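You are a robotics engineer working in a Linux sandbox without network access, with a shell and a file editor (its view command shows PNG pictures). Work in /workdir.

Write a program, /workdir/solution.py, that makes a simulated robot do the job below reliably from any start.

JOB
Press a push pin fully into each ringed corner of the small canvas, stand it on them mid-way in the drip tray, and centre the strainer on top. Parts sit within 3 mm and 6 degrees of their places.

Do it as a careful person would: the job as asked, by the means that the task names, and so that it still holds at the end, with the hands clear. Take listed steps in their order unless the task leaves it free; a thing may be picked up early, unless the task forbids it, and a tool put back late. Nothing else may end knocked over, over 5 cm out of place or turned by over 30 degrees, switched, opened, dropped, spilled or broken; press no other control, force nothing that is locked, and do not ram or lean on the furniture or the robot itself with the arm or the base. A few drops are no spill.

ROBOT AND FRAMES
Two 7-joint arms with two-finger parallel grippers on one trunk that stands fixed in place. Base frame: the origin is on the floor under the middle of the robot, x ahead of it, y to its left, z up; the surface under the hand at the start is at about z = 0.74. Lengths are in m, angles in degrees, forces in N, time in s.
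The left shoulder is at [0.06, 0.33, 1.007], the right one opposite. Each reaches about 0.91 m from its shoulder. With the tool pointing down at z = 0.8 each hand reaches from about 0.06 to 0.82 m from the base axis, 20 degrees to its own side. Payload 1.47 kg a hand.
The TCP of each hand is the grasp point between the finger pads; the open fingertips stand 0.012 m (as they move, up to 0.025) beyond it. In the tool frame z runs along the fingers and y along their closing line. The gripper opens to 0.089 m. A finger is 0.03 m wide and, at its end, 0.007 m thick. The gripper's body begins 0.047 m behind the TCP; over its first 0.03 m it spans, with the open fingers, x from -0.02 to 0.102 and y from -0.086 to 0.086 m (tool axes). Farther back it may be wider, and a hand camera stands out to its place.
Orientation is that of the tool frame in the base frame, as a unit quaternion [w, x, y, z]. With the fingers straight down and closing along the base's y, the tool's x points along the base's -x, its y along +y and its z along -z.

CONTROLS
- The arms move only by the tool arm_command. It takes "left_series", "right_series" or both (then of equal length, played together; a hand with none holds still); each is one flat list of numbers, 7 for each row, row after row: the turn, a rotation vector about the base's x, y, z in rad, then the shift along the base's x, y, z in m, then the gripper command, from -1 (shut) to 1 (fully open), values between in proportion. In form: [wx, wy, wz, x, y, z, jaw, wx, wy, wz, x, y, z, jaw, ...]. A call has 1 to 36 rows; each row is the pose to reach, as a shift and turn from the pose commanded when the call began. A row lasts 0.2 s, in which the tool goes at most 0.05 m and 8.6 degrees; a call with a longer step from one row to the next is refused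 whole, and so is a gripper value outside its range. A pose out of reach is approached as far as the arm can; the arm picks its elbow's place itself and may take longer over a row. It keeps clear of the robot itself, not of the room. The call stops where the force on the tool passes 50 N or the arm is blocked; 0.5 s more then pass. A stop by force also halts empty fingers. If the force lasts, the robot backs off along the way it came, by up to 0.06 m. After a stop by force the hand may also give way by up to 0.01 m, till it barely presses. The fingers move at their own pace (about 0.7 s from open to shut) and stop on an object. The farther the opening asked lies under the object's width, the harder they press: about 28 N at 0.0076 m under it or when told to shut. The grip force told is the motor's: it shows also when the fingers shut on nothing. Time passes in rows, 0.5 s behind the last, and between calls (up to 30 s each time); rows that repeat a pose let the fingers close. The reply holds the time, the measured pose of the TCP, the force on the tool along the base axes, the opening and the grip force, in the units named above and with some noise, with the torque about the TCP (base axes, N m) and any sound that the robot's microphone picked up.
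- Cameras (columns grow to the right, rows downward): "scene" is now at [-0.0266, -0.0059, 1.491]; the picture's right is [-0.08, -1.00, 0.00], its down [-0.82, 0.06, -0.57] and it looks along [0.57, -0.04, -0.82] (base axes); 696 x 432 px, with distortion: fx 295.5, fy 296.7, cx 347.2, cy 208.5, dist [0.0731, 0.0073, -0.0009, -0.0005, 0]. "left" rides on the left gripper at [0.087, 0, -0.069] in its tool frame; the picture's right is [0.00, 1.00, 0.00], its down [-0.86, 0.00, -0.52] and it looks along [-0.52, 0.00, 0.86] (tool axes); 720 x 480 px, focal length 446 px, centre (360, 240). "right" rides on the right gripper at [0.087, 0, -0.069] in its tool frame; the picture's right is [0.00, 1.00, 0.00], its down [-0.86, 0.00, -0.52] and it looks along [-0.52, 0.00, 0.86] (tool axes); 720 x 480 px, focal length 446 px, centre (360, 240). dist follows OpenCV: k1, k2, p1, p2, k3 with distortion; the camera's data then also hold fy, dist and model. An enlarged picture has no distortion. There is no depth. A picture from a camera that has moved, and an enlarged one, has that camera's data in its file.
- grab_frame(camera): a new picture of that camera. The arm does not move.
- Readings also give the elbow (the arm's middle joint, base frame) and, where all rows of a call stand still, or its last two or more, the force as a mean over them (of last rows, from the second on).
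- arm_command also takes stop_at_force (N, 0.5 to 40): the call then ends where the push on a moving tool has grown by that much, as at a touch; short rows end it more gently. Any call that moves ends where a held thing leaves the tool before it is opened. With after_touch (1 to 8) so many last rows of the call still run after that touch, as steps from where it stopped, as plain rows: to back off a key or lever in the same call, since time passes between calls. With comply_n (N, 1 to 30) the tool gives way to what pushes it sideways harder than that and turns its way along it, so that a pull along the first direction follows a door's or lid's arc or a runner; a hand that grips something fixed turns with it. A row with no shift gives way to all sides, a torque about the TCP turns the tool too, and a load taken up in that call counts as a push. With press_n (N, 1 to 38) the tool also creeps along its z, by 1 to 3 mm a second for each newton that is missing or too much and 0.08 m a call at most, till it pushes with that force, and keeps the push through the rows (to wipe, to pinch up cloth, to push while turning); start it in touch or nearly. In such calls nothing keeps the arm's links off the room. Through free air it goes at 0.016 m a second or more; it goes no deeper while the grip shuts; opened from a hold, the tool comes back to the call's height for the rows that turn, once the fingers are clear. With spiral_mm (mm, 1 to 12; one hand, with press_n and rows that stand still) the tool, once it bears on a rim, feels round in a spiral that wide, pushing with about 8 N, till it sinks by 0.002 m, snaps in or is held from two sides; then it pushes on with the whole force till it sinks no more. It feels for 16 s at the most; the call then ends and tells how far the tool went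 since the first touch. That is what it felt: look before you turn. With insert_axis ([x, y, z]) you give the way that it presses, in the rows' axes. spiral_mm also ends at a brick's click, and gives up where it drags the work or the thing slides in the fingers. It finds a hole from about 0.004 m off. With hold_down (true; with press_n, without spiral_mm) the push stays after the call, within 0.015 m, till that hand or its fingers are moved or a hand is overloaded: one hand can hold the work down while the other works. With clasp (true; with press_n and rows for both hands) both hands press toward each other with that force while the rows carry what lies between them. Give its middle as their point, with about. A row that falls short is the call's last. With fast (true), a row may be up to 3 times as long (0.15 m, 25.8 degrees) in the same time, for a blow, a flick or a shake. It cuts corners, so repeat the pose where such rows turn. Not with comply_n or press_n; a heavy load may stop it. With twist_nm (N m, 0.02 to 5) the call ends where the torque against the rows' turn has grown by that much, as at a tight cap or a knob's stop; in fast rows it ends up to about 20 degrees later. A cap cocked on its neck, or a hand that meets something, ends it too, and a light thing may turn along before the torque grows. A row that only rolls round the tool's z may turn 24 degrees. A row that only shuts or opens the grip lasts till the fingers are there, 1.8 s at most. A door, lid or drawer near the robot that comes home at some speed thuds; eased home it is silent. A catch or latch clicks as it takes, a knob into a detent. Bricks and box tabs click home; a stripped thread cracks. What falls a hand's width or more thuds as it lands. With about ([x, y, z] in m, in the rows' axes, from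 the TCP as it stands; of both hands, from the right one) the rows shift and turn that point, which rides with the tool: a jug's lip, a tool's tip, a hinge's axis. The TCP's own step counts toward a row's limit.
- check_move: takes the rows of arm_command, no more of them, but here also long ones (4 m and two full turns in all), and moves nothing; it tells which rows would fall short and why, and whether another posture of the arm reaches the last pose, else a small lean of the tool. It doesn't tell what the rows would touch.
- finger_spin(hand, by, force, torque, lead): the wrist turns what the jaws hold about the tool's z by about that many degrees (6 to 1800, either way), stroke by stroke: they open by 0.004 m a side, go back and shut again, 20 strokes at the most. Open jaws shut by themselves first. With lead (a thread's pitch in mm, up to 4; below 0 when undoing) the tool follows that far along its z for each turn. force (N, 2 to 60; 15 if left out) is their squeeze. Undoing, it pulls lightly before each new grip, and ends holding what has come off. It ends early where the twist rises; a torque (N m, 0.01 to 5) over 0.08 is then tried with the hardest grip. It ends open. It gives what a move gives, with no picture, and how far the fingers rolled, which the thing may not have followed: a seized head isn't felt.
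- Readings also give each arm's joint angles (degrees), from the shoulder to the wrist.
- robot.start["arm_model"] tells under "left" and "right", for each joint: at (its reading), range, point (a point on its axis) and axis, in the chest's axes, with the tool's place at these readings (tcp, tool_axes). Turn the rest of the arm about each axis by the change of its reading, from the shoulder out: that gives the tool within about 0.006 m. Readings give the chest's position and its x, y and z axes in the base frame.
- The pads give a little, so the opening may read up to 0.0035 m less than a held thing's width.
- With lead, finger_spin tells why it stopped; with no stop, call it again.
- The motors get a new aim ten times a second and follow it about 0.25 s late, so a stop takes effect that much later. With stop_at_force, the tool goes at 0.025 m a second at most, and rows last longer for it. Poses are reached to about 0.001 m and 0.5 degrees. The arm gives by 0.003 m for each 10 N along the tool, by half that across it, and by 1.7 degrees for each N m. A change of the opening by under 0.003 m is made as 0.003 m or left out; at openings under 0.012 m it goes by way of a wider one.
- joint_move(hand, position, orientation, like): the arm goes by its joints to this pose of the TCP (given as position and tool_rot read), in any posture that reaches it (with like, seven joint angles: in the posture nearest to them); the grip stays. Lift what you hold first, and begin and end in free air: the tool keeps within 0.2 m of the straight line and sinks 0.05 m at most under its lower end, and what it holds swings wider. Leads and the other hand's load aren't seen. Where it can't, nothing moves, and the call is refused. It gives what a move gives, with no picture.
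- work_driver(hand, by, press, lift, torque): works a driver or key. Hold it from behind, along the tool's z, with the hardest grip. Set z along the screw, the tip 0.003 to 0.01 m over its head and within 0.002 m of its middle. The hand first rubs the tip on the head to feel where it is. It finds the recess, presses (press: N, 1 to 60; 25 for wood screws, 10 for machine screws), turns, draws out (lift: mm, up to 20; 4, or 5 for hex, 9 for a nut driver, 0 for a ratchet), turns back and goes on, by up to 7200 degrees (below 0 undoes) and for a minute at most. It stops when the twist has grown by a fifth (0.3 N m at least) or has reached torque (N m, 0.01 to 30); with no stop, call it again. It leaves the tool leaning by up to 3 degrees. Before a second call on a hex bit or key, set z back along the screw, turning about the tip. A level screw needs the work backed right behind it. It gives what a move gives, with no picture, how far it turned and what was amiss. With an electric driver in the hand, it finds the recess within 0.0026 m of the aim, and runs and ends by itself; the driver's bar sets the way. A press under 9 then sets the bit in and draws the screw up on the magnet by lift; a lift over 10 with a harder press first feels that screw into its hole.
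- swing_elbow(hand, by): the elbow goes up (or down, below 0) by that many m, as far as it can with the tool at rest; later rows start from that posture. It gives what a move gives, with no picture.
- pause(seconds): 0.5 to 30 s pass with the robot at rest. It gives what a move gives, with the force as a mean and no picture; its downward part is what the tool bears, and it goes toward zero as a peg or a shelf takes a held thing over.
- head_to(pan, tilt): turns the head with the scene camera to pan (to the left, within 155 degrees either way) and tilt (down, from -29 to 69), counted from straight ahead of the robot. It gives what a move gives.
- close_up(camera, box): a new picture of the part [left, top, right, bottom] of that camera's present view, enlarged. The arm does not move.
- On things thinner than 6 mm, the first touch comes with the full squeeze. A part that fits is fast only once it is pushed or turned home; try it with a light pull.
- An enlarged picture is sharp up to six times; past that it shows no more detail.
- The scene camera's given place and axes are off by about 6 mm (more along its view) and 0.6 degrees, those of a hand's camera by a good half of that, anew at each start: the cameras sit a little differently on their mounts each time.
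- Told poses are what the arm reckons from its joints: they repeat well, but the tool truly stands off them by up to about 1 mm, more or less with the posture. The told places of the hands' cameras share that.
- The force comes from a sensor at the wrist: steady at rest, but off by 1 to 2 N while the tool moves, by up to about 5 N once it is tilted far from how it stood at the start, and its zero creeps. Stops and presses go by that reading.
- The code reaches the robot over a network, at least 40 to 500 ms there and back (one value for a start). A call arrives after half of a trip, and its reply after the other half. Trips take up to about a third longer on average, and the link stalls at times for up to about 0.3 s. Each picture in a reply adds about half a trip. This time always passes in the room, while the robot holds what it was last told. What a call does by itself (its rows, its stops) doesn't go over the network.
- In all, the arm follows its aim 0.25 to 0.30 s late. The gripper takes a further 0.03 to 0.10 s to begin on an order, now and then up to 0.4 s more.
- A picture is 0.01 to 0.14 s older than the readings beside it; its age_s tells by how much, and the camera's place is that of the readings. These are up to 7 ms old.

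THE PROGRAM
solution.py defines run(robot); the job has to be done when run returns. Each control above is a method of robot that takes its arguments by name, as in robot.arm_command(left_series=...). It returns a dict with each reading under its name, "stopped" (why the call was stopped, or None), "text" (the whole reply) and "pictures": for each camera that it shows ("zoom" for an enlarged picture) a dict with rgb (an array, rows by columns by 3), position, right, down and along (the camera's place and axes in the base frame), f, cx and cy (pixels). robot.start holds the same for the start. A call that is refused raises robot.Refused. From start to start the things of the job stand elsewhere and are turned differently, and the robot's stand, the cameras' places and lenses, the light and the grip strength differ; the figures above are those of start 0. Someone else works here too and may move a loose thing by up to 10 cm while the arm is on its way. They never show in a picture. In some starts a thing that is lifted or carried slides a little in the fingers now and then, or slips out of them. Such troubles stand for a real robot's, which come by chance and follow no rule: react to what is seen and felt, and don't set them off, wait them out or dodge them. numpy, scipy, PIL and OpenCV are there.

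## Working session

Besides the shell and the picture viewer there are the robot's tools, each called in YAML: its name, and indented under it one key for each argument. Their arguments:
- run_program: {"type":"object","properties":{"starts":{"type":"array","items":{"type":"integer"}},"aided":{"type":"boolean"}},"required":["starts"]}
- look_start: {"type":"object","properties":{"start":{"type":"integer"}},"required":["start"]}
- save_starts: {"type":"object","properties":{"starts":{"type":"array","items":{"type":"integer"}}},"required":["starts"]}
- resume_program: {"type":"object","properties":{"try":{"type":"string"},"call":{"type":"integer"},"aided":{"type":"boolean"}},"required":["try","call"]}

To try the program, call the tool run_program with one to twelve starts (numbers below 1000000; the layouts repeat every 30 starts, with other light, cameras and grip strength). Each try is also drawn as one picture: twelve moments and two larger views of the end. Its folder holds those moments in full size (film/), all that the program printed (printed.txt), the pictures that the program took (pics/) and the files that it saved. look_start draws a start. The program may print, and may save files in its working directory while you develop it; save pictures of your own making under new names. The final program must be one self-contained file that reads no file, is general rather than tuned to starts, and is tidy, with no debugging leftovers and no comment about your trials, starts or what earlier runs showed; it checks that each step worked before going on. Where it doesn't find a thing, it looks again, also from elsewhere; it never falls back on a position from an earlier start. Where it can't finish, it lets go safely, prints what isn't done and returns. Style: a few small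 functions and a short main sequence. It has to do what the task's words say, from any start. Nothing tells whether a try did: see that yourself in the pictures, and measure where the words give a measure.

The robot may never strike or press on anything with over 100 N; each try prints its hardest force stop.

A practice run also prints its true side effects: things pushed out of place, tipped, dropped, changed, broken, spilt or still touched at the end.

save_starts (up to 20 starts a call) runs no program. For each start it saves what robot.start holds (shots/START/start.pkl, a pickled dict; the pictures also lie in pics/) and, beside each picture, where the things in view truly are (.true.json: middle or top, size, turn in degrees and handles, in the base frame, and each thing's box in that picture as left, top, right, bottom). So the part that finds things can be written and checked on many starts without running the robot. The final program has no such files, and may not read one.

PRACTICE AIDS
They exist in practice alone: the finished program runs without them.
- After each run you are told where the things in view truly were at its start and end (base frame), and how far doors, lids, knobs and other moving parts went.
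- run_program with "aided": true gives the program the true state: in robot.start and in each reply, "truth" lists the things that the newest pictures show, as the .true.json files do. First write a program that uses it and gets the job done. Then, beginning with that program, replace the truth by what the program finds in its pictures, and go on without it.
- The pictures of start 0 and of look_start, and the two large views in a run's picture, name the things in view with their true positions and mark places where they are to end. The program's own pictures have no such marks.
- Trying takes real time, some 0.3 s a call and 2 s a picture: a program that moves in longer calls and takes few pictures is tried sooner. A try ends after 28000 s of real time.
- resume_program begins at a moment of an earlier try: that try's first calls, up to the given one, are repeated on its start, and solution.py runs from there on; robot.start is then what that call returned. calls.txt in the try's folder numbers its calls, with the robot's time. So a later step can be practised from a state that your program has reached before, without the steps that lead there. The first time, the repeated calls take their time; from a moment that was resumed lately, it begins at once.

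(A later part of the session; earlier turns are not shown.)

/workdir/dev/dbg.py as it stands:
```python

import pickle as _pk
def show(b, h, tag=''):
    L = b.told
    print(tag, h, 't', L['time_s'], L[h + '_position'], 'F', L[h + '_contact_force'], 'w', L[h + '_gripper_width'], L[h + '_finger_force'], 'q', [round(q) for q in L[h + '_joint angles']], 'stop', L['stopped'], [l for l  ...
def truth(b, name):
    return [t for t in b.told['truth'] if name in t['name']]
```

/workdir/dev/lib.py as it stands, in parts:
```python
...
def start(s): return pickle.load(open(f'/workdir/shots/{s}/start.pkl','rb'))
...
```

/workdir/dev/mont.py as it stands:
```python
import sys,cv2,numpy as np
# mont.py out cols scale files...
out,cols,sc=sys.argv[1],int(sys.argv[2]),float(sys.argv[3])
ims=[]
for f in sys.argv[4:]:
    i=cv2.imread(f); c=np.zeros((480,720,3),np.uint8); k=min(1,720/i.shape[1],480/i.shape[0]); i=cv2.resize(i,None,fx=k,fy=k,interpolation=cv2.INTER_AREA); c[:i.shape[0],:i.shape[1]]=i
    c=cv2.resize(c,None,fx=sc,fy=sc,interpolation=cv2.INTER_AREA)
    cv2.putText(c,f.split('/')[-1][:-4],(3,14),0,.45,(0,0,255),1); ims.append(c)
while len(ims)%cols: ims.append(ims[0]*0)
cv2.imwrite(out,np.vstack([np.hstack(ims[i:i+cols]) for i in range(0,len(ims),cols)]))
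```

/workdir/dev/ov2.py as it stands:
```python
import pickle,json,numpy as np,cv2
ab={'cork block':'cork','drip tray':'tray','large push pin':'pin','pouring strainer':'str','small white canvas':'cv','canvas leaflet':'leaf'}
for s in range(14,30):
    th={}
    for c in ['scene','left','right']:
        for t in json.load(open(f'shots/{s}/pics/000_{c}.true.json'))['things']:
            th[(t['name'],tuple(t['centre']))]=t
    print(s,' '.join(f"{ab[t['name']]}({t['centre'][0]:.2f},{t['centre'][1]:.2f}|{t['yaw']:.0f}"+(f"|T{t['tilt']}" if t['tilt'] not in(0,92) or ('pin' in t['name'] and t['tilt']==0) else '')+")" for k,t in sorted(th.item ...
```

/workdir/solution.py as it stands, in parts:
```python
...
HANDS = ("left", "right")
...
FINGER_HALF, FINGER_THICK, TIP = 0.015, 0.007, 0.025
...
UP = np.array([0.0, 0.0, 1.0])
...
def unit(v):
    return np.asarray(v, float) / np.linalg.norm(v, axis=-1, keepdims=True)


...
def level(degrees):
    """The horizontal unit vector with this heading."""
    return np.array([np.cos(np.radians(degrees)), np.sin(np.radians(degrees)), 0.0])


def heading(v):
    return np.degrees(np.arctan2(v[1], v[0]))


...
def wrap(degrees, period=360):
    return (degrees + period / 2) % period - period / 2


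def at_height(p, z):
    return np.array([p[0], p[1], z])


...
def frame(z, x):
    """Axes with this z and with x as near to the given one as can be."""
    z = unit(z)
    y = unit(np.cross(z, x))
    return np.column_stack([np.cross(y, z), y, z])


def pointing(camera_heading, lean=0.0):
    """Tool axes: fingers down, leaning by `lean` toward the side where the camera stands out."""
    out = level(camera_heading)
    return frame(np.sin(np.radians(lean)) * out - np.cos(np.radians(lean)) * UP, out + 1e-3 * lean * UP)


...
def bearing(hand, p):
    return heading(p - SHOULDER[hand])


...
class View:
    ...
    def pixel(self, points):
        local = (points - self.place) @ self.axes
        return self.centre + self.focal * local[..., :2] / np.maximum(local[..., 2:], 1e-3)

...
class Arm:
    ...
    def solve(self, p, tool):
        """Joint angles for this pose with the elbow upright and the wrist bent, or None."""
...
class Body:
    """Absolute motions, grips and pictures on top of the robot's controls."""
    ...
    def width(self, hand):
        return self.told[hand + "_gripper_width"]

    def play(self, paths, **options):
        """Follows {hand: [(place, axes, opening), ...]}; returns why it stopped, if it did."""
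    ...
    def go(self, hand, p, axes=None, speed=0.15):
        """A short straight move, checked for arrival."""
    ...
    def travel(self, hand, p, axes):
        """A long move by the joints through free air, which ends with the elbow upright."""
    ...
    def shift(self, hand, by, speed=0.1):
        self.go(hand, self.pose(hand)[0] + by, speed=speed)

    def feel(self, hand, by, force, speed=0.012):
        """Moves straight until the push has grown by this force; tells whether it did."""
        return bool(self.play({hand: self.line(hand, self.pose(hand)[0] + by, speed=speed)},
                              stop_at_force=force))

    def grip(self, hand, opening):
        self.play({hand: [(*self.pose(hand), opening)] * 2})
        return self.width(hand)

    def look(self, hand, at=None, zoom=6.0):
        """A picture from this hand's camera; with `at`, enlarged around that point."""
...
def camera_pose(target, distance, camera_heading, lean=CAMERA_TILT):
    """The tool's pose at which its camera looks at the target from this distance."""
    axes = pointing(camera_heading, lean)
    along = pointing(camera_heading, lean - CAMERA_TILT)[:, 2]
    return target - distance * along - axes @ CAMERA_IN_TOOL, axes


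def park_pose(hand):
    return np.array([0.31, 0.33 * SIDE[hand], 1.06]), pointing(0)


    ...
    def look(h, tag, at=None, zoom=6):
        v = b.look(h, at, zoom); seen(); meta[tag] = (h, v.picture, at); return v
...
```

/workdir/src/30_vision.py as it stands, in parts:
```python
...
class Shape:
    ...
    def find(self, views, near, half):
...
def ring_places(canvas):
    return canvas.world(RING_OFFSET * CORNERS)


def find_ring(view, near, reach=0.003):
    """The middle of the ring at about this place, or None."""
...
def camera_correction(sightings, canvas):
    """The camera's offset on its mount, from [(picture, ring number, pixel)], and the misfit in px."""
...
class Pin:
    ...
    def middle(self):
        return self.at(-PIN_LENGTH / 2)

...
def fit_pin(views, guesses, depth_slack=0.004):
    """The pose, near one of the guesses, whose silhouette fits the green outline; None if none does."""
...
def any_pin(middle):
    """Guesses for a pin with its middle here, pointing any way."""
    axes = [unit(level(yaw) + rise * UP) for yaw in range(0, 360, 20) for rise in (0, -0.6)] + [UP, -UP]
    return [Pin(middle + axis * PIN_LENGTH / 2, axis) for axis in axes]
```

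View /workdir/start0/pics/000_scene.png

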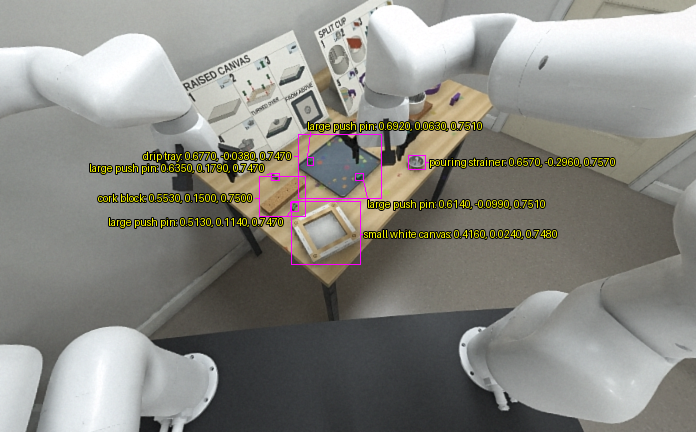

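```bash
cd /workdir; sed -i 's/range(14,30)/range(0,30)/' dev/ov2.py; python3 dev/ov2.py; cat shots/0/pics/000_scene.true.json | head -c 1800; ls runs/010_start0 runs/010_start0/film | head -40; nproc
```

```text
0 cork(0.55,0.15|-45) tray(0.68,-0.04|-45) pin(0.51,0.11|-121) pin(0.61,-0.10|-146) pin(0.64,0.18|140) pin(0.69,0.06|120) str(0.66,-0.30|119) cv(0.42,0.02|-154)
1 leaf(0.52,0.46|-2) cork(0.39,0.20|0) tray(0.60,0.15|0) pin(0.50,0.03|148) pin(0.52,0.01|30) pin(0.56,0.11|-173) pin(0.59,0.17|134) str(0.70,0.00|-7) cv(0.37,0.04|-179)
2 leaf(0.64,0.34|-11) cork(0.48,0.10|0) tray(0.70,0.05|0) pin(0.58,0.12|-31) pin(0.59,0.07|163) pin(0.63,0.01|116) pin(0.69,-0.04|98) str(0.78,-0.12|-131) cv(0.48,-0.09|-15)
3 leaf(0.56,0.37|-5) cork(0.39,0.15|0) tray(0.60,0.10|0) pin(0.38,0.21|56) pin(0.46,0.20|-29) pin(0.56,0.06|-89) pin(0.57,-0.09|123) str(0.64,-0.06|-102) cv(0.38,-0.01|90)
4 leaf(0.81,0.23|-49) cork(0.55,0.15|-45) tray(0.68,-0.04|-45) pin(0.48,0.07|14) pin(0.58,0.24|63) pin(0.65,0.02|61) pin(0.65,-0.13|4) str(0.54,-0.13|174) cv(0.41,0.01|142)
5 leaf(0.57,0.36|-5) cork(0.43,0.15|0) tray(0.66,0.10|0) pin(0.52,-0.11|178) pin(0.57,-0.14|-47) pin(0.58,0.13|-166) pin(0.63,0.13|-176) str(0.71,-0.07|9) cv(0.41,0.00|-105)
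6 leaf(0.83,0.14|-58) cork(0.55,0.08|-45) tray(0.68,-0.11|-45) pin(0.47,0.11|97) pin(0.59,-0.13|-49) pin(0.63,-0.06|-76) pin(0.65,0.08|-152) str(0.57,-0.27|-107) cv(0.43,-0.04|-123)
7 leaf(0.60,0.41|5) cork(0.48,0.15|0) tray(0.70,0.10|0) pin(0.56,0.03|-43) pin(0.66,0.14|108) pin(0.67,-0.14|100) pin(0.67,0.07|109) str(0.64,-0.07|-174) cv(0.48,-0.03|2)
8 leaf(0.55,0.35|-7) cork(0.39,0.10|0) tray(0.60,0.05|0) pin(0.45,-0.01|98|T180) pin(0.48,0.14|-161) pin(0.57,-0.17|-17) pin(0.59,0.03|-44) str(0.69,-0.13|60) cv(0.36,-0.08|-94)
9 leaf(0.62,0.36|-3) cork(0.48,0.15|0) tray(0.70,0.10|0) pin(0.62,-0.04|16) pin(0.62,0.13|25) pin(0.67,0.04|-127) pin(0.69,0.15|90) str(0.74,-0.06|166) cv(0.50,-0.02|3)
10 leaf(0.55,0.32|1) cork(0.39,0.10|0) tray(0.60,0.05|0) pin(0.47,0.04|-70) pin(0.55,0.08|83) pin(0.56,-0.07|122) pin(0.65,-0.07|-117) str(0.69,-0.15|-138) cv(0.39,-0.09|108)
11 leaf(0.49,0.38|2) cork(0.34,0.15|0) tray(0.56,0.10|0) pin(0.30,0.25|-102) pin(0.42,-0.13|-115) pin(0.43,0.04|179) pin(0.46,-0.04|176) str(0.66,-0.07|155) cv(0.31,0.02|96)
12 leaf(0.55,0.31|1) cork(0.43,0.10|0) tray(0.66,0.05|0) pin(0.33,0.18|-136) pin(0.52,0.06|-105) pin(0.59,0.13|-87) pin(0.65,0.10|145) str(0.65,-0.14|50) cv(0.41,-0.02|-1)
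13 leaf(0.52,0.32|-2) cork(0.39,0.10|0) tray(0.60,0.05|0) pin(0.41,-0.15|106) pin(0.45,0.17|126) pin(0.48,0.15|-146) pin(0.53,0.12|-178) str(0.65,-0.14|-173) cv(0.40,-0.05|-2)
14 leaf(0.82,0.16|-42) cork(0.55,0.08|-45) tray(0.68,-0.11|-45) pin(0.44,0.10|-120) pin(0.51,0.18|-86) pin(0.55,0.03|-171) pin(0.61,0.15|68) str(0.54,-0.21|71) cv(0.41,-0.06|29)
15 leaf(0.81,0.22|-53) cork(0.55,0.15|-45) tray(0.68,-0.04|-45) pin(0.50,-0.18|166) pin(0.52,0.23|-92) pin(0.65,0.04|-159) pin(0.71,0.05|100) str(0.64,-0.27|52) cv(0.44,0.06|141)
16 leaf(0.55,0.41|-5) cork(0.43,0.15|0) tray(0.66,0.10|0) pin(0.36,0.22|28) pin(0.52,0.19|-18) pin(0.60,0.05|-45) pin(0.64,0.02|-180) str(0.60,-0.08|24) cv(0.43,-0.03|-165)
17 leaf(0.58,0.38|-2) cork(0.43,0.15|0) tray(0.66,0.10|0) pin(0.46,0.20|46) pin(0.51,0.11|-12|T180) pin(0.57,0.12|-90|T59) pin(0.67,0.02|169) str(0.65,-0.08|110) cv(0.44,0.00|1)
18 leaf(0.50,0.35|1) cork(0.39,0.10|0) tray(0.60,0.05|0) pin(0.48,0.16|-50) pin(0.48,-0.09|-87) pin(0.53,0.13|94) pin(0.59,-0.03|-70) str(0.62,-0.15|-8) cv(0.37,-0.05|137)
19 leaf(0.64,0.40|1) cork(0.48,0.15|0) pin(0.45,0.25|129) pin(0.57,0.10|87) pin(0.60,-0.10|34) pin(0.61,0.02|-79|T4) str(0.71,-0.06|-119) cv(0.48,-0.04|11)
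20 cork(0.55,0.08|-45) tray(0.68,-0.11|-45) pin(0.50,-0.09|160) pin(0.54,-0.15|-167) pin(0.58,0.22|156) pin(0.60,0.16|-176) str(0.55,-0.21|151) cv(0.43,-0.03|136)
21 leaf(0.84,0.18|-50) cork(0.55,0.15|-45) tray(0.68,-0.04|-45) pin(0.52,0.25|10) pin(0.62,0.17|26) pin(0.63,0.03|-138) pin(0.64,-0.07|-79) str(0.51,-0.12|175) cv(0.42,0.03|-109)
22 leaf(0.57,0.38|9) cork(0.39,0.15|0) tray(0.60,0.10|0) pin(0.30,0.21|-52) pin(0.36,0.09|-175) pin(0.51,-0.03|-129) pin(0.59,-0.09|-178) str(0.65,-0.07|-116) cv(0.38,-0.02|75)
23 leaf(0.63,0.32|1) cork(0.48,0.10|0) tray(0.70,0.05|0) pin(0.41,0.17|-4) pin(0.43,0.17|-61) pin(0.50,-0.17|49) pin(0.62,-0.08|-65) str(0.84,-0.12|140) cv(0.47,-0.05|-8)
24 leaf(0.81,0.17|-37) cork(0.55,0.08|-45) tray(0.68,-0.11|-45) pin(0.58,0.14|-82) pin(0.65,-0.02|154) pin(0.69,-0.06|172) pin(0.71,0.06|-147) str(0.48,-0.17|-4) cv(0.41,-0.04|-49)
25 leaf(0.51,0.37|11) cork(0.39,0.15|0) tray(0.60,0.10|0) pin(0.29,0.06|53) pin(0.53,0.06|50) pin(0.54,-0.07|-30) pin(0.55,0.17|-171) str(0.57,-0.12|-24) cv(0.39,-0.02|-96)
26 leaf(0.57,0.39|-3) cork(0.39,0.15|0) tray(0.60,0.10|0) pin(0.37,0.09|-92) pin(0.48,0.16|90) pin(0.52,-0.09|61) pin(0.56,0.08|105) str(0.67,-0.09|-30) cv(0.36,-0.02|87)
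27 cork(0.55,0.08|-45) tray(0.68,-0.11|-45) pin(0.37,0.05|-54) pin(0.62,0.01|153) pin(0.64,-0.06|151) pin(0.66,-0.10|166) str(0.57,-0.26|176) cv(0.47,-0.01|-139)
28 leaf(0.66,0.39|-5) cork(0.48,0.15|0) tray(0.70,0.10|0) pin(0.45,0.25|-160) pin(0.46,0.20|-112) pin(0.59,0.04|-156) pin(0.62,0.08|19) str(0.65,-0.08|113) cv(0.46,-0.01|-93)
29 cork(0.62,0.08|-45) pin(0.58,0.02|-98) pin(0.73,-0.11|50) pin(0.74,0.11|126) pin(0.76,-0.01|61) str(0.66,-0.28|-30) cv(0.48,-0.04|22)
{"time_s": 0.0, "things": [{"name": "small white canvas", "centre": [0.416, 0.024, 0.748], "size": [0.15, 0.15, 0.017], "yaw": -154.0, "tilt": 0, "foot_top_z": [0.74, 0.757], "box": [291, 201, 360, 264]}, {"name": "pouring strainer", "centre": [0.657, -0.296, 0.757], "size": [0.054, 0.053, 0.034], "yaw": 119.0, "tilt": 0, "foot_top_z": [0.74, 0.774], "box": [408, 155, 425, 169]}, {"name": "large push pin", "centre": [0.692, 0.063, 0.751], "size": [0.015, 0.015, 0.029], "yaw": 120.0, "tilt": 92, "foot_top_z": [0.74, 0.762], "box": [307, 157, 313, 165]}, {"name": "large push pin", "centre": [0.614, -0.099, 0.751], "size": [0.015, 0.015, 0.029], "yaw": -146.0, "tilt": 92, "foot_top_z": [0.74, 0.762], "box": [355, 173, 363, 180]}, {"name": "large push pin", "centre": [0.635, 0.179, 0.747], "size": [0.015, 0.015, 0.029], "yaw": 140.0, "tilt": 92, "foot_top_z": [0.736, 0.758], "box": [271, 173, 279, 180]}, {"name": "large push pin", "centre": [0.513, 0.114, 0.747], "size": [0.015, 0.015, 0.029], "yaw": -121.0, "tilt": 92, "foot_top_z": [0.736, 0.758], "box": [290, 202, 298, 211]}, {"name": "cork block", "centre": [0.553, 0.15, 0.75], "size": [0.15, 0.044, 0.02], "yaw": -45.0, "tilt": 0, "foot_top_z": [0.74, 0.76], "box": [259, 176, 305, 216]}, {"name": "drip tray", "centre": [0.677, -0.038, 0.747], "size": [0.21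, 0.21, 0.014], "yaw": -45.0, "tilt": 0, "foot_top_z": [0.74, 0.754], "box": [298, 134, 381, 198]}, {"name": "medium divider", "centre": [0.776, -0.291, 0.775], "size": [0.092, 0.003, 0.058], "yaw": -45.0, "tilt": 0, "foot_top_z": [0.746, 0.804]}]}runs/010_start0:
calls.txt
data.pkl
film
film.png
pics
printed.txt
solution.py

runs/010_start0/film:
00_0s.png
01_5s.png
02_16s.png
03_22s.png
04_28s.png
05_40s.png
06_45s.png
07_58s.png
08_64s.png
09_69s.png
10_83s.png
11_87s.png
2
```

```bash
cd /workdir; cat > dev/e4.py <<'EOF'

def run(robot):
    np.set_printoptions(precision=4, suppress=True, linewidth=170)
    b = Body(robot)
    T = {}
    def seen():
        tr = b.told['truth']
        L = (tr['things'] if isinstance(tr, dict) else tr)
        for t in L: T[(t['name'], tuple(t['centre']))] = t
        return L
    seen()
    def pins_now(near):
        return [(t['centre'], t['tilt']) for t in seen() if 'pin' in t['name'] and np.linalg.norm(t['centre']-near) < .04]
    def view(h, P, d, opts):
        for rel, lean in opts:
            pose = camera_pose(P, d, bearing(h, P) + rel, lean)
            if b.arms[h].solve(*pose) is not None:
                b.travel(h, *pose); return True
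        print('no view', h, P, d)
    for h in HANDS:
        b.go(h, at_height(b.pose(h)[0], 1.06)); b.travel(h, *park_pose(h))
    cv = np.array([t for t in T.values() if 'white canvas' in t['name']][0]['centre']); cv[2] = .757
    for h in ('left', 'right'):
        S = []
        for k, (rel, lean) in enumerate([(0, 5), (90, 35), (-90, 35)]):
            view(h, cv, .28, [(rel, lean), (rel, lean-15), (rel*.6, lean)])
            v = b.look(h); c = CANVAS.find([v], cv, .05)
            if k == 0: c0 = c
            c.yaw = c0.yaw + wrap(c.yaw - c0.yaw, 90)
            for i, r in enumerate(ring_places(c)):
                r = find_ring(v, r)
                if r is not None: S.append((v.picture, i, v.pixel(r)))
        b.correction[h], e = camera_correction(S, c0)
        if h == 'left':
            view(h, cv, .28, [(0, 31)]); v = b.look(h); c = CANVAS.find([v], cv, .05)
            rings = [find_ring(v, r) for r in ring_places(c)]; print(rings)
            b.travel(h, *park_pose(h))
    pins = sorted([np.array(t['centre']) for t in T.values() if 'pin' in t['name']], key=lambda p: p[1])
    A, B = 'right', 'left'
    for P, ring in list(zip(pins, rings))[:2]:
        vs = []
        for opts in [[(-s*r, 35) for r in (0, 30, 60, 90, 120) for s in (1,-1)], [(0, 0), (0, 10), (0, 20), (60, 20)]]:
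            view(A, P, .22, opts); vs.append(b.look(A, P))
        pin = fit_pin(vs, any_pin(at_height(P, .75))); print(pin, P)
        for s in (1, -1):
            ax = pointing(heading(pin.axis * s))
            p = at_height(pin.at(-0.006 + FINGER_HALF), pin.middle[2] - .0072 + TIP)
            if b.arms[A].solve(p, ax) is not None: break
        print('s', s)
        b.grip(A, .03)
        b.travel(A, p + .1*UP, ax); b.go(A, p + .006*UP)
        print(b.feel(A, -.012*UP, 3), b.pose(A)[0] - p); show(b, A, 'touch')
        b.go(A, p + .0012*UP); b.grip(A, 0); show(b, A, 'grip')
        p0, a0 = b.pose(A)
        held = Pin((pin.root - p0) @ a0, pin.axis @ a0); held.root[1] = 0; held.axis[1] = 0; print(held)
        b.shift(A, .1*UP); show(b, A, 'lift')
        v = b.look(A, b.pose(A)[0] + b.pose(A)[1] @ held.middle, 3); print(pins_now(b.pose(A)[0]))
        H = np.array([.47, 0, .90])
        zB = unit([0, -1, -1]); zA = unit([0, 1, -1])
        aA = frame(zA, s * zB)
        b.travel(A, H - aA @ held.middle, aA)
        pA, aA = b.pose(A)
        pin = Pin(pA + aA @ held.root, unit(aA @ held.axis))
        aB = frame(pin.axis, zA)
        pB = pin.at(-0.006 - 0.004) - TIP * pin.axis
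        b.grip(B, .03)
        b.travel(B, pB - .06 * pin.axis, aB)
        v = b.look(B, pin.middle, 4); print(fit_pin([v], [pin]), pin, pins_now(H))
        try: b.go(B, pB, speed=.04)
        except Trouble as e: print(e)
        show(b, B, 'atB')
        b.look(B, pin.middle, 3); b.look(A, pin.middle, 3)
        b.grip(B, 0); show(b, B, 'gripB'); show(b, A, 'gripB')
        b.grip(A, .03); b.shift(A, -.06 * zA); show(b, B, 'Agone')
        pB, aB = b.pose(B)
        v = b.look(B, pin.middle, 4); q = fit_pin([v], [pin]); print(q, pin, pins_now(H))
        held = Pin((pin.root - pB) @ aB, pin.axis @ aB); print(held)
        b.travel(A, *park_pose(A))
        aI = pointing(bearing(B, ring))
        pI = ring - aI @ held.root
        b.travel(B, pI + .08*UP, aI); b.go(B, pI + .012*UP)
        b.look(B, ring, 4)
        for F in (3, 6, 10, 10):
            print(b.feel(B, -.015*UP, F, speed=.006), b.pose(B)[0] - pI); show(b, B, 'press')
        b.look(B, ring, 4); print(pins_now(ring))
        b.grip(B, .03); b.shift(B, .04*UP); b.look(B, ring, 4); print(pins_now(ring))
        b.grip(B, 0); b.go(B, ring + (.02 + TIP + .003)*UP)
        for F in (3, 10, 20):
            print(b.feel(B, -.015*UP, F, speed=.006), b.pose(B)[0] - ring - TIP*UP); show(b, B, 'top')
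        b.shift(B, .04*UP); b.grip(B, .089); b.look(B, ring, 4); print(pins_now(ring))
        b.shift(B, .06*UP); b.travel(B, *park_pose(B)); b.grip(A, .089)
EOF
cat src/*.py dev/dbg.py dev/e4.py > solution.py
```

```text
(no output)
```

run_program:
  starts: [9]
  aided: true

```text
start 9: the program crashed; ended at 118 s after 70 calls; force stops 0; side effects: none; picture: runs/011_start9/film.png
truly, at the start (base frame, m): small white canvas middle [0.502, -0.023, 0.748], turned 3.0 degrees; pouring strainer middle [0.738, -0.057, 0.757], turned 166.0 degrees; large push pin middle [0.624, 0.134, 0.751], turned 25.0 degrees; large push pin middle [0.691, 0.147, 0.751], turned 90.0 degrees; large push pin middle [0.624, -0.044, 0.747], turned 16.0 degrees; large push pin middle [0.666, 0.044, 0.751], turned -127.0 degrees; cork block middle [0.485, 0.147, 0.75], turned 0.0 degrees; canvas leaflet middle [0.617, 0.364, 0.873], turned -3.0 degrees; drip tray middle [0.705, 0.102, 0.747], turned 0.0 degrees
truly, at the end (base frame, m): small white canvas middle [0.502, -0.023, 0.748], turned 3.0 degrees; pouring strainer middle [0.738, -0.057, 0.757], turned 166.0 degrees; large push pin middle [0.624, 0.134, 0.751], turned 25.0 degrees; large push pin middle [0.691, 0.147, 0.751], turned 90.0 degrees; large push pin middle [0.563, 0.04, 0.768], turned 95.0 degrees; large push pin middle [0.666, 0.044, 0.751], turned -127.0 degrees; drip tray middle [0.705, 0.102, 0.747], turned 0.0 degrees; cork block middle [0.485, 0.147, 0.75], turned 0.0 degrees; slotted block middle [0.955, 0.057, 0.751], turned 0.0 degrees; long divider middle [0.955, 0.121, 0.775], turned 0.0 degrees; canvas leaflet middle [0.617, 0.364, 0.873], turned -3.0 degrees
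se now lies on the row's line, as far along as the tool got ["stopped in row 10 (left hand): the force on the tool changed by as much as was asked; the commanded pose now lies on the row's line, as far along as the tool got"]
True [ 0.0054 -0.0038  0.0021]
press left t 88.1 [0.5665, 0.0389, 0.7942] F [-0.3, 0.2, 0.6] w 0.0137 27.9 q [29, 33, 1, 101, -1, 44, 0] stop stopped in row 10 (left hand): the force on the tool changed by as much as was asked; the commanded pose now lies on the row's line, as far along as the tool got ["stopped in row 10 (left hand): the force on the tool changed by as much as was asked; the commanded pose now lies on the row's line, as far along as the tool got"]
[([0.564, 0.039, 0.767], 19)]
[([0.563, 0.04, 0.767], 14)]
True [ 0.0008 -0.0001  0.0248]
top left t 94.6 [0.5615, 0.0428, 0.8068] F [-0.5, 0.0, 1.0] w 0.0 22.0 q [28, 31, 1, 103, -1, 45, 0] stop stopped in row 4 (left hand): the force on the tool changed by as much as was asked; the commanded pose now lies on the row's line, as far along as the tool got ["stopped in row 4 (left hand): the force on the tool changed by as much as was asked; the commanded pose now lies on the row's line, as far along as the tool got"]
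True [ 0.001  -0.0004  0.0249]
top left t 96.9 [0.5617, 0.0425, 0.8069] F [-0.1, -0.2, 1.4] w 0.0 21.8 q [28, 31, 2, 103, -1, 45, 1] stop stopped in row 9 (left hand): the force on the tool changed by as much as was asked; the commanded pose now lies on the row's line, as far along as the tool got ["stopped in row 9 (left hand): the force on the tool changed by as much as was asked; the commanded pose now lies on the row's line, as far along as the tool got"]
False [ 0.0044 -0.0025  0.0237]
top left t 100.1 [0.5651, 0.0404, 0.8057] F [0.5, -0.3, 17.7] w 0.0 21.6 q [28, 31, 2, 103, -1, 44, 0] stop None []
[([0.563, 0.04, 0.768], 12)]
Pin(root=array([0.6702, 0.0413, 0.7535]), axis=array([ 0.792 , -0.6094,  0.0378])) [0.666 0.044 0.751]
s 1
Traceback (most recent call last):
  File "solution.py", line 683, in run
    b.travel(A, p + .1*UP, ax); b.go(A, p + .006*UP)
    ~~~~~~~~^^^^^^^^^^^^^^^^^^
  File "solution.py", line 253, in travel
    raise Trouble(f"the {hand} hand can't reach its place")
<run_path>.Trouble: the right hand can't reach its place
```

```bash
cd /workdir; cut -c1-190 runs/011_start9/printed.txt; ls runs/011_start9/pics; tail -32 runs/011_start9/calls.txt | cut -c1-120
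```

```text
no view left [ 0.502 -0.023  0.757] 0.28
[array([0.5607, 0.0429, 0.757 ]), array([0.4372, 0.0355, 0.757 ]), array([ 0.4447, -0.0879,  0.757 ]), array([ 0.568 , -0.0805,  0.757 ])]
Pin(root=array([ 0.6232, -0.0384,  0.748 ]), axis=array([-0.2976,  0.9547, -0.0055])) [ 0.624 -0.044  0.747]
s 1
True [-0.      0.0002 -0.0008]
touch right t 54.0 [0.6205, -0.0296, 0.7651] F [0.1, 0.0, 0.4] w 0.0296 0.1 q [27, 46, 2, 84, -1, 50, -78] stop stopped in row 5 (right hand): the force on the tool changed by as much as was
grip right t 56.0 [0.6206, -0.0306, 0.7675] F [-0.2, -0.2, -0.1] w 0.0147 28.1 q [27, 46, 2, 84, -2, 50, -78] stop None []
Pin(root=array([-0.0082,  0.    ,  0.0195]), axis=array([1.    , 0.    , 0.0067]))
lift right t 57.7 [0.6205, -0.03, 0.8672] F [0.1, -0.1, 0.4] w 0.0147 28.5 q [26, 38, 2, 80, -2, 62, -78] stop None []
[([0.625, -0.044, 0.848], 92)]
Pin(root=array([ 0.4698, -0.0022,  0.8942]), axis=array([-0.0078, -0.7465, -0.6653])) Pin(root=array([ 0.4696, -0.0072,  0.8931]), axis=array([-0.0034, -0.7027, -0.7115])) [([0.47, -0.003, 0
atB left t 68.2 [0.4697, 0.0175, 0.9179] F [-0.6, -0.2, -0.7] w 0.0296 0.2 q [19, 4, 7, 129, 64, 45, 68] stop None []
gripB left t 69.8 [0.4703, 0.018, 0.9177] F [1.8, 0.4, -0.7] w 0.0137 27.8 q [19, 4, 6, 129, 64, 45, 68] stop None []
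gripB right t 69.8 [0.4697, -0.0264, 0.9011] F [-2.1, -1.9, -0.4] w 0.0147 27.9 q [25, 6, -1, 131, 67, 45, 64] stop None []
Agone left t 72.2 [0.4697, 0.0177, 0.9178] F [-0.4, -0.2, -0.6] w 0.0137 27.5 q [19, 4, 7, 129, 64, 45, 68] stop None []
Pin(root=array([ 0.4685, -0.0015,  0.8936]), axis=array([-0.0031, -0.81  , -0.5864])) Pin(root=array([ 0.4696, -0.0072,  0.8931]), axis=array([-0.0034, -0.7027, -0.7115])) [([0.469, -0.003, 
Pin(root=array([-0.0004,  0.0001,  0.0351]), axis=array([-0.    ,  0.0016,  1.    ]))
True [ 0.0003 -0.0005  0.0061]
press left t 81.0 [0.5614, 0.0422, 0.7982] F [0.3, 0.0, 0.0] w 0.0137 27.5 q [29, 32, 1, 102, -1, 46, 0] stop stopped in row 9 (left hand): the force on the tool changed by as much as was as
True [ 0.0006 -0.0008  0.0052]
press left t 82.8 [0.5617, 0.0419, 0.7973] F [0.2, 0.0, 0.0] w 0.0137 27.9 q [29, 32, 1, 102, -1, 46, 0] stop stopped in row 6 (left hand): the force on the tool changed by as much as was as
True [ 0.0033 -0.0025  0.0032]
press left t 85.5 [0.5644, 0.0402, 0.7953] F [0.1, 0.0, 0.3] w 0.0137 28.2 q [29, 33, 1, 101, -1, 45, 0] stop stopped in row 10 (left hand): the force on the tool changed by as much as was a
True [ 0.0054 -0.0038  0.0021]
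press left t 88.1 [0.5665, 0.0389, 0.7942] F [-0.3, 0.2, 0.6] w 0.0137 27.9 q [29, 33, 1, 101, -1, 44, 0] stop stopped in row 10 (left hand): the force on the tool changed by as much as was 
[([0.564, 0.039, 0.767], 19)]
[([0.563, 0.04, 0.767], 14)]
True [ 0.0008 -0.0001  0.0248]
top left t 94.6 [0.5615, 0.0428, 0.8068] F [-0.5, 0.0, 1.0] w 0.0 22.0 q [28, 31, 1, 103, -1, 45, 0] stop stopped in row 4 (left hand): the force on the tool changed by as much as was asked;
True [ 0.001  -0.0004  0.0249]
top left t 96.9 [0.5617, 0.0425, 0.8069] F [-0.1, -0.2, 1.4] w 0.0 21.8 q [28, 31, 2, 103, -1, 45, 1] stop stopped in row 9 (left hand): the force on the tool changed by as much as was asked
False [ 0.0044 -0.0025  0.0237]
top left t 100.1 [0.5651, 0.0404, 0.8057] F [0.5, -0.3, 17.7] w 0.0 21.6 q [28, 31, 2, 103, -1, 44, 0] stop None []
[([0.563, 0.04, 0.768], 12)]
Pin(root=array([0.6702, 0.0413, 0.7535]), axis=array([ 0.792 , -0.6094,  0.0378])) [0.666 0.044 0.751]
s 1
Traceback (most recent call last):
  File "solution.py", line 683, in run
    b.travel(A, p + .1*UP, ax); b.go(A, p + .006*UP)
    ~~~~~~~~^^^^^^^^^^^^^^^^^^
  File "solution.py", line 253, in travel
    raise Trouble(f"the {hand} hand can't reach its place")
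<run_path>.Trouble: the right hand can't reach its place
000_left.json
000_left.png
000_right.json
000_right.png
000_scene.json
000_scene.png
008_left.json
008_left.png
010_left.json
010_left.png
013_left.json
013_left.png
014_left.json
014_left.png
018_right.json
018_right.png
020_right.json
020_right.png
023_right.json
023_right.png
025_zoom.json
025_zoom.png
028_zoom.json
028_zoom.png
038_zoom.json
038_zoom.png
043_zoom.json
043_zoom.png
045_zoom.json
045_zoom.png
046_zoom.json
046_zoom.png
051_zoom.json
051_zoom.png
056_zoom.json
056_zoom.png
063_zoom.json
063_zoom.png
066_zoom.json
066_zoom.png
077_zoom.json
077_zoom.png
084_zoom.json
084_zoom.png
086_zoom.json
086_zoom.png
39 71.0 s arm_command
40 72.2 s arm_command
41 72.3 s close_up
42 74.6 s joint_move
43 77.3 s joint_move
44 78.5 s arm_command
45 78.6 s close_up
46 81.0 s arm_command
47 82.8 s arm_command
48 85.5 s arm_command
49 88.1 s arm_command
50 88.2 s close_up
51 89.5 s arm_command
52 90.7 s arm_command
53 90.8 s close_up
54 92.1 s arm_command
55 93.2 s arm_command
56 94.6 s arm_command
57 96.9 s arm_command
58 100.1 s arm_command
59 101.4 s arm_command
60 103.0 s arm_command
61 104.7 s arm_command
62 104.7 s close_up
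63 106.0 s arm_command
64 109.0 s joint_move
65 110.5 s arm_command
66 112.8 s joint_move
67 112.9 s close_up
68 115.3 s joint_move
69 115.4 s close_up
70 117.5 s arm_command
```

View /workdir/runs/011_start9/film.png

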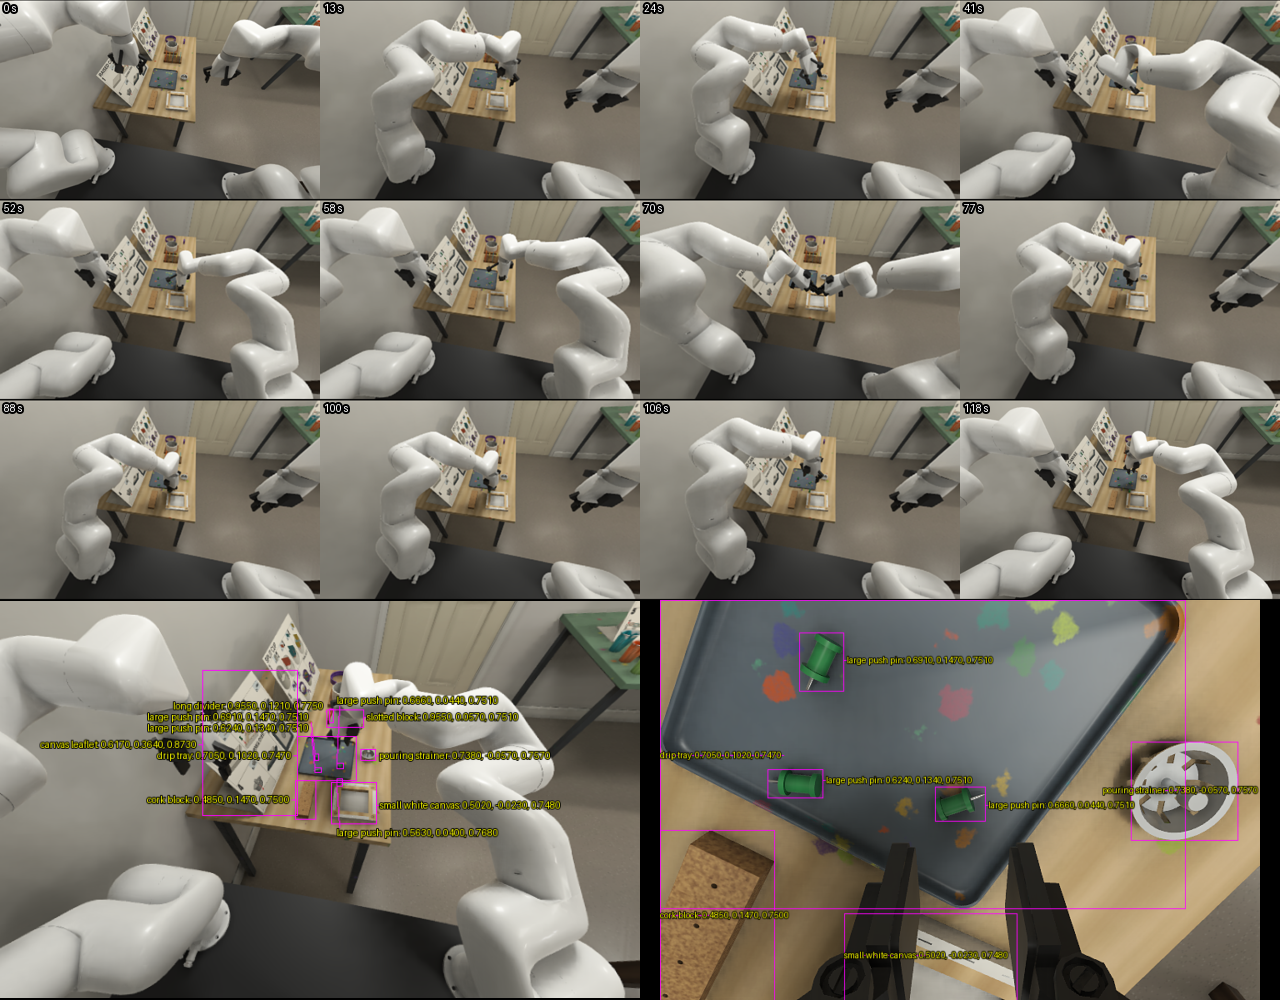

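```bash
cd /workdir; P=runs/011_start9/pics; python3 dev/mont.py dev/m.png 3 0.62 $P/038_zoom.png $P/043_zoom.png $P/045_zoom.png $P/046_zoom.png $P/051_zoom.png $P/056_zoom.png $P/063_zoom.png $P/066_zoom.png $P/077_zoom.png; grep -n "^Pin" runs/011_start9/printed.txt | cut -c150-300
```

```text
0034, -0.7027, -0.7115])) [([0.47, -0.003, 0.898], 47)]
0034, -0.7027, -0.7115])) [([0.469, -0.003, 0.897], 47)]
```

View /workdir/dev/m.png

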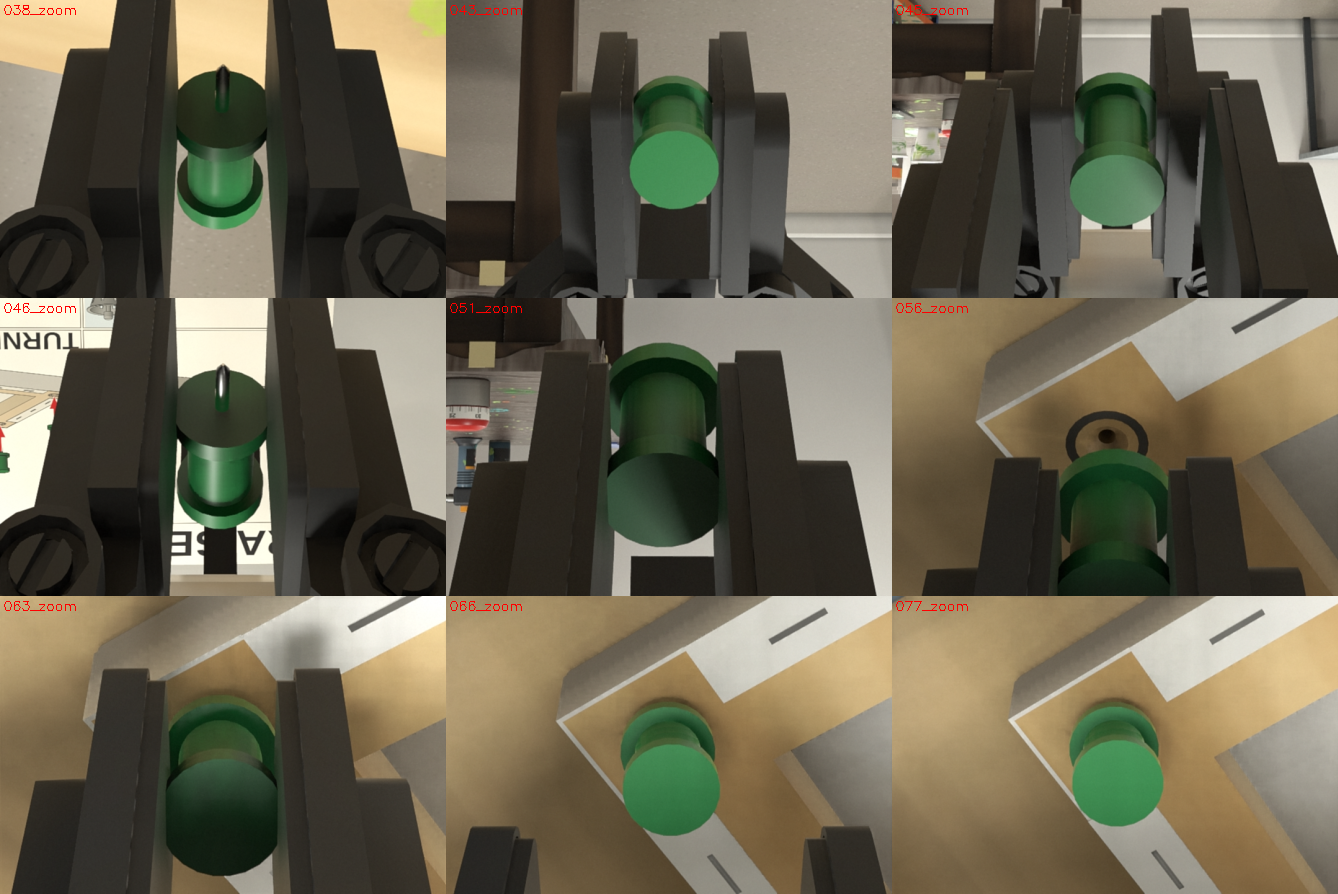

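```bash
cd /workdir; cat > dev/dbg.py <<'EOF'

import pickle as _pk
np.set_printoptions(precision=4, suppress=True, linewidth=170)
def show(b, h, tag=''):
    L = b.told
    print(tag, h[0], L['time_s'], L[h + '_position'], 'F', L[h + '_contact_force'], 'w', L[h + '_gripper_width'], round(L[h + '_finger_force']), (L['stopped'] or '')[:50], [l[:260] for l in L['text'].split('\n') if not l.startswith(('left_','right_','chest','head','time_s','left joints','right joints','truth','stopped'))])
def things(b, name, near=None, r=.04):
    tr = b.told['truth']
    return [(t['centre'], t['tilt'], t['yaw']) for t in (tr['things'] if isinstance(tr, dict) else tr) if name in t['name'] and (near is None or np.linalg.norm(t['centre'] - near) < r)]
def resumed(robot):
    s = _pk.load(open('/workdir/shots/0/start.pkl', 'rb'))
    print('keys', [k for k in s if k not in robot.start])
    for k in s:
        if k not in robot.start: robot.start[k] = s[k]
    robot.start['pictures'] = {**s['pictures'], **robot.start['pictures']}
    b = Body(robot)
    for h in HANDS: b.opening[h] = 0 if b.told[h + '_finger_force'] > 5 else b.width(h)
    return b
EOF
cat > dev/e5.py <<'EOF'

def run(robot):
    b = resumed(robot); B = 'left'
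    ring = np.array([0.5607, 0.0429, 0.757])
    p, a = b.pose(B); show(b, B)
    b.go(B, p - .004*UP, speed=.03); show(b, B)
    for F in (3, 6, 10, 15, 20, 25, 30):
        b.play({B: [(*b.pose(B), 0)] * 8}, press_n=F); show(b, B, f'press{F}')
        b.look(B, ring, 4); print(things(b, 'pin', ring), Rotation.from_matrix(b.pose(B)[1] @ a.T).as_rotvec(degrees=True))
    b.grip(B, .03); show(b, B); b.shift(B, .04*UP); b.look(B, ring, 4); print(things(b, 'pin', ring))
EOF
cat src/*.py dev/dbg.py dev/e5.py > solution.py
```

```text
(no output)
```

resume_program:
  try: "011_start9"
  call: 45
  aided: true

```text
start 9: the program ran to its end; ended at 101 s after 19 calls; force stops 0; side effects: none; picture: runs/012_start9/film.png
truly, at the start (base frame, m): small white canvas middle [0.502, -0.023, 0.748], turned 3.0 degrees; pouring strainer middle [0.738, -0.057, 0.757], turned 166.0 degrees; large push pin middle [0.624, 0.134, 0.751], turned 25.0 degrees; large push pin middle [0.691, 0.147, 0.751], turned 90.0 degrees; large push pin middle [0.624, -0.044, 0.747], turned 16.0 degrees; large push pin middle [0.666, 0.044, 0.751], turned -127.0 degrees; cork block middle [0.485, 0.147, 0.75], turned 0.0 degrees; canvas leaflet middle [0.617, 0.364, 0.873], turned -3.0 degrees; drip tray middle [0.705, 0.102, 0.747], turned 0.0 degrees
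truly, at the end (base frame, m): small white canvas middle [0.501, -0.023, 0.748], turned 3.0 degrees; pouring strainer middle [0.738, -0.057, 0.757], turned 166.0 degrees; large push pin middle [0.624, 0.134, 0.751], turned 25.0 degrees; large push pin middle [0.691, 0.147, 0.751], turned 90.0 degrees; large push pin middle [0.563, 0.039, 0.768], turned 88.0 degrees; large push pin middle [0.666, 0.044, 0.751], turned -127.0 degrees; cork block middle [0.485, 0.147, 0.75], turned 0.0 degrees; drip tray middle [0.705, 0.102, 0.747], turned 0.0 degrees; canvas leaflet middle [0.617, 0.364, 0.873], turned -3.0 degrees; short divider middle [0.955, 0.025, 0.775], turned 0.0 degrees; medium divider middle [0.955, 0.057, 0.775], turned 0.0 degrees; medium divider middle [0.955, -0.007, 0.775], turned 0.0 degrees; short divider middle [0.955, 0.089, 0.775], turned 0.0 degrees; slotted block middle [0.955, 0.057, 0.751], turned 0.0 degrees; long divider middle [0.955, 0.121, 0.775], turned 0.0 degrees
keys []
 l 78.6 [0.5611, 0.0421, 0.8041] F [-0.2, 0.2, 0.0] w 0.0137 28  ['4.00 times; it has an f, cx and cy of its own']
 l 79.6 [0.5612, 0.0418, 0.8007] F [0.0, 0.0, 0.1] w 0.0137 28  []
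press3 l 81.8 [0.5617, 0.0417, 0.7985] F [-0.6, 0.5, 2.7] w 0.0137 28  []
[([0.561, 0.041, 0.77], 4, 99.0)] [ 0.0813 -0.1403  0.0002]
press6 l 84.2 [0.5622, 0.0415, 0.7972] F [0.1, -0.1, 5.1] w 0.0137 28  []
[([0.562, 0.041, 0.769], 5, 98.0)] [-0.0589 -0.2216  0.0005]
press10 l 86.6 [0.5632, 0.0409, 0.7958] F [-0.5, 0.1, 9.9] w 0.0137 28  []
[([0.562, 0.04, 0.768], 7, 98.0)] [-0.2581 -0.5244  0.0011]
press15 l 89.0 [0.5658, 0.0396, 0.7944] F [-0.2, -0.2, 14.1] w 0.0137 28  []
[([0.564, 0.039, 0.767], 14, 97.0)] [-0.4279 -0.7165  0.0016]
press20 l 91.4 [0.5677, 0.0382, 0.7931] F [1.7, -0.9, 19.4] w 0.0137 28  []
[([0.565, 0.039, 0.766], 20, 95.0)] [-0.5752 -1.2704  0.0028]
press25 l 93.8 [0.5704, 0.0367, 0.7891] F [3.1, -1.3, 25.3] w 0.0137 28  []
[([0.566, 0.038, 0.765], 31, 91.0)] [-0.8333 -1.7947  0.0039]
press30 l 96.2 [0.5707, 0.0369, 0.7888] F [0.8, 0.1, 30.3] w 0.0137 28  []
[([0.566, 0.038, 0.765], 32, 91.0)] [-0.9735 -1.876   0.0041]
 l 98.5 [0.5701, 0.0372, 0.7893] F [-0.1, 0.1, -0.2] w 0.0304 0  []
[([0.563, 0.039, 0.768], 14, 88.0)]
```

```bash
cd /workdir; cat > dev/e5.py <<'EOF'

def run(robot):
    b = resumed(robot); B = 'left'
    ring = np.array([0.5607, 0.0425, 0.757])
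    p, a = b.pose(B); show(b, B)
    p[:2] = ring[:2] + [.0003, -.0002]
    b.go(B, p - .004*UP, speed=.03); show(b, B)
    q0 = np.array(b.told[B + '_joint angles'])
    for k in range(34):
        now = b.pose(B)[0]
        out = level(bearing(B, p))
        ff = -.0004 * out if b.told[B + '_contact_force'][2] > 1.5 else 0
        b.play({B: [(at_height(p, now[2] - .001) + ff, a, 0)] * 2}); show(b, B, f'{k}')
        if k % 4 == 3:
            b.look(B, ring, 4); print(things(b, 'pin', ring), Rotation.from_matrix(b.pose(B)[1] @ a.T).as_rotvec(degrees=True))
        if b.told[B + '_contact_force'][2] > 34: break
    b.grip(B, .03); show(b, B); b.shift(B, .05*UP); b.look(B, ring, 4); print(things(b, 'pin', ring))
EOF
cat src/*.py dev/dbg.py dev/e5.py > solution.py
```

```text
(no output)
```

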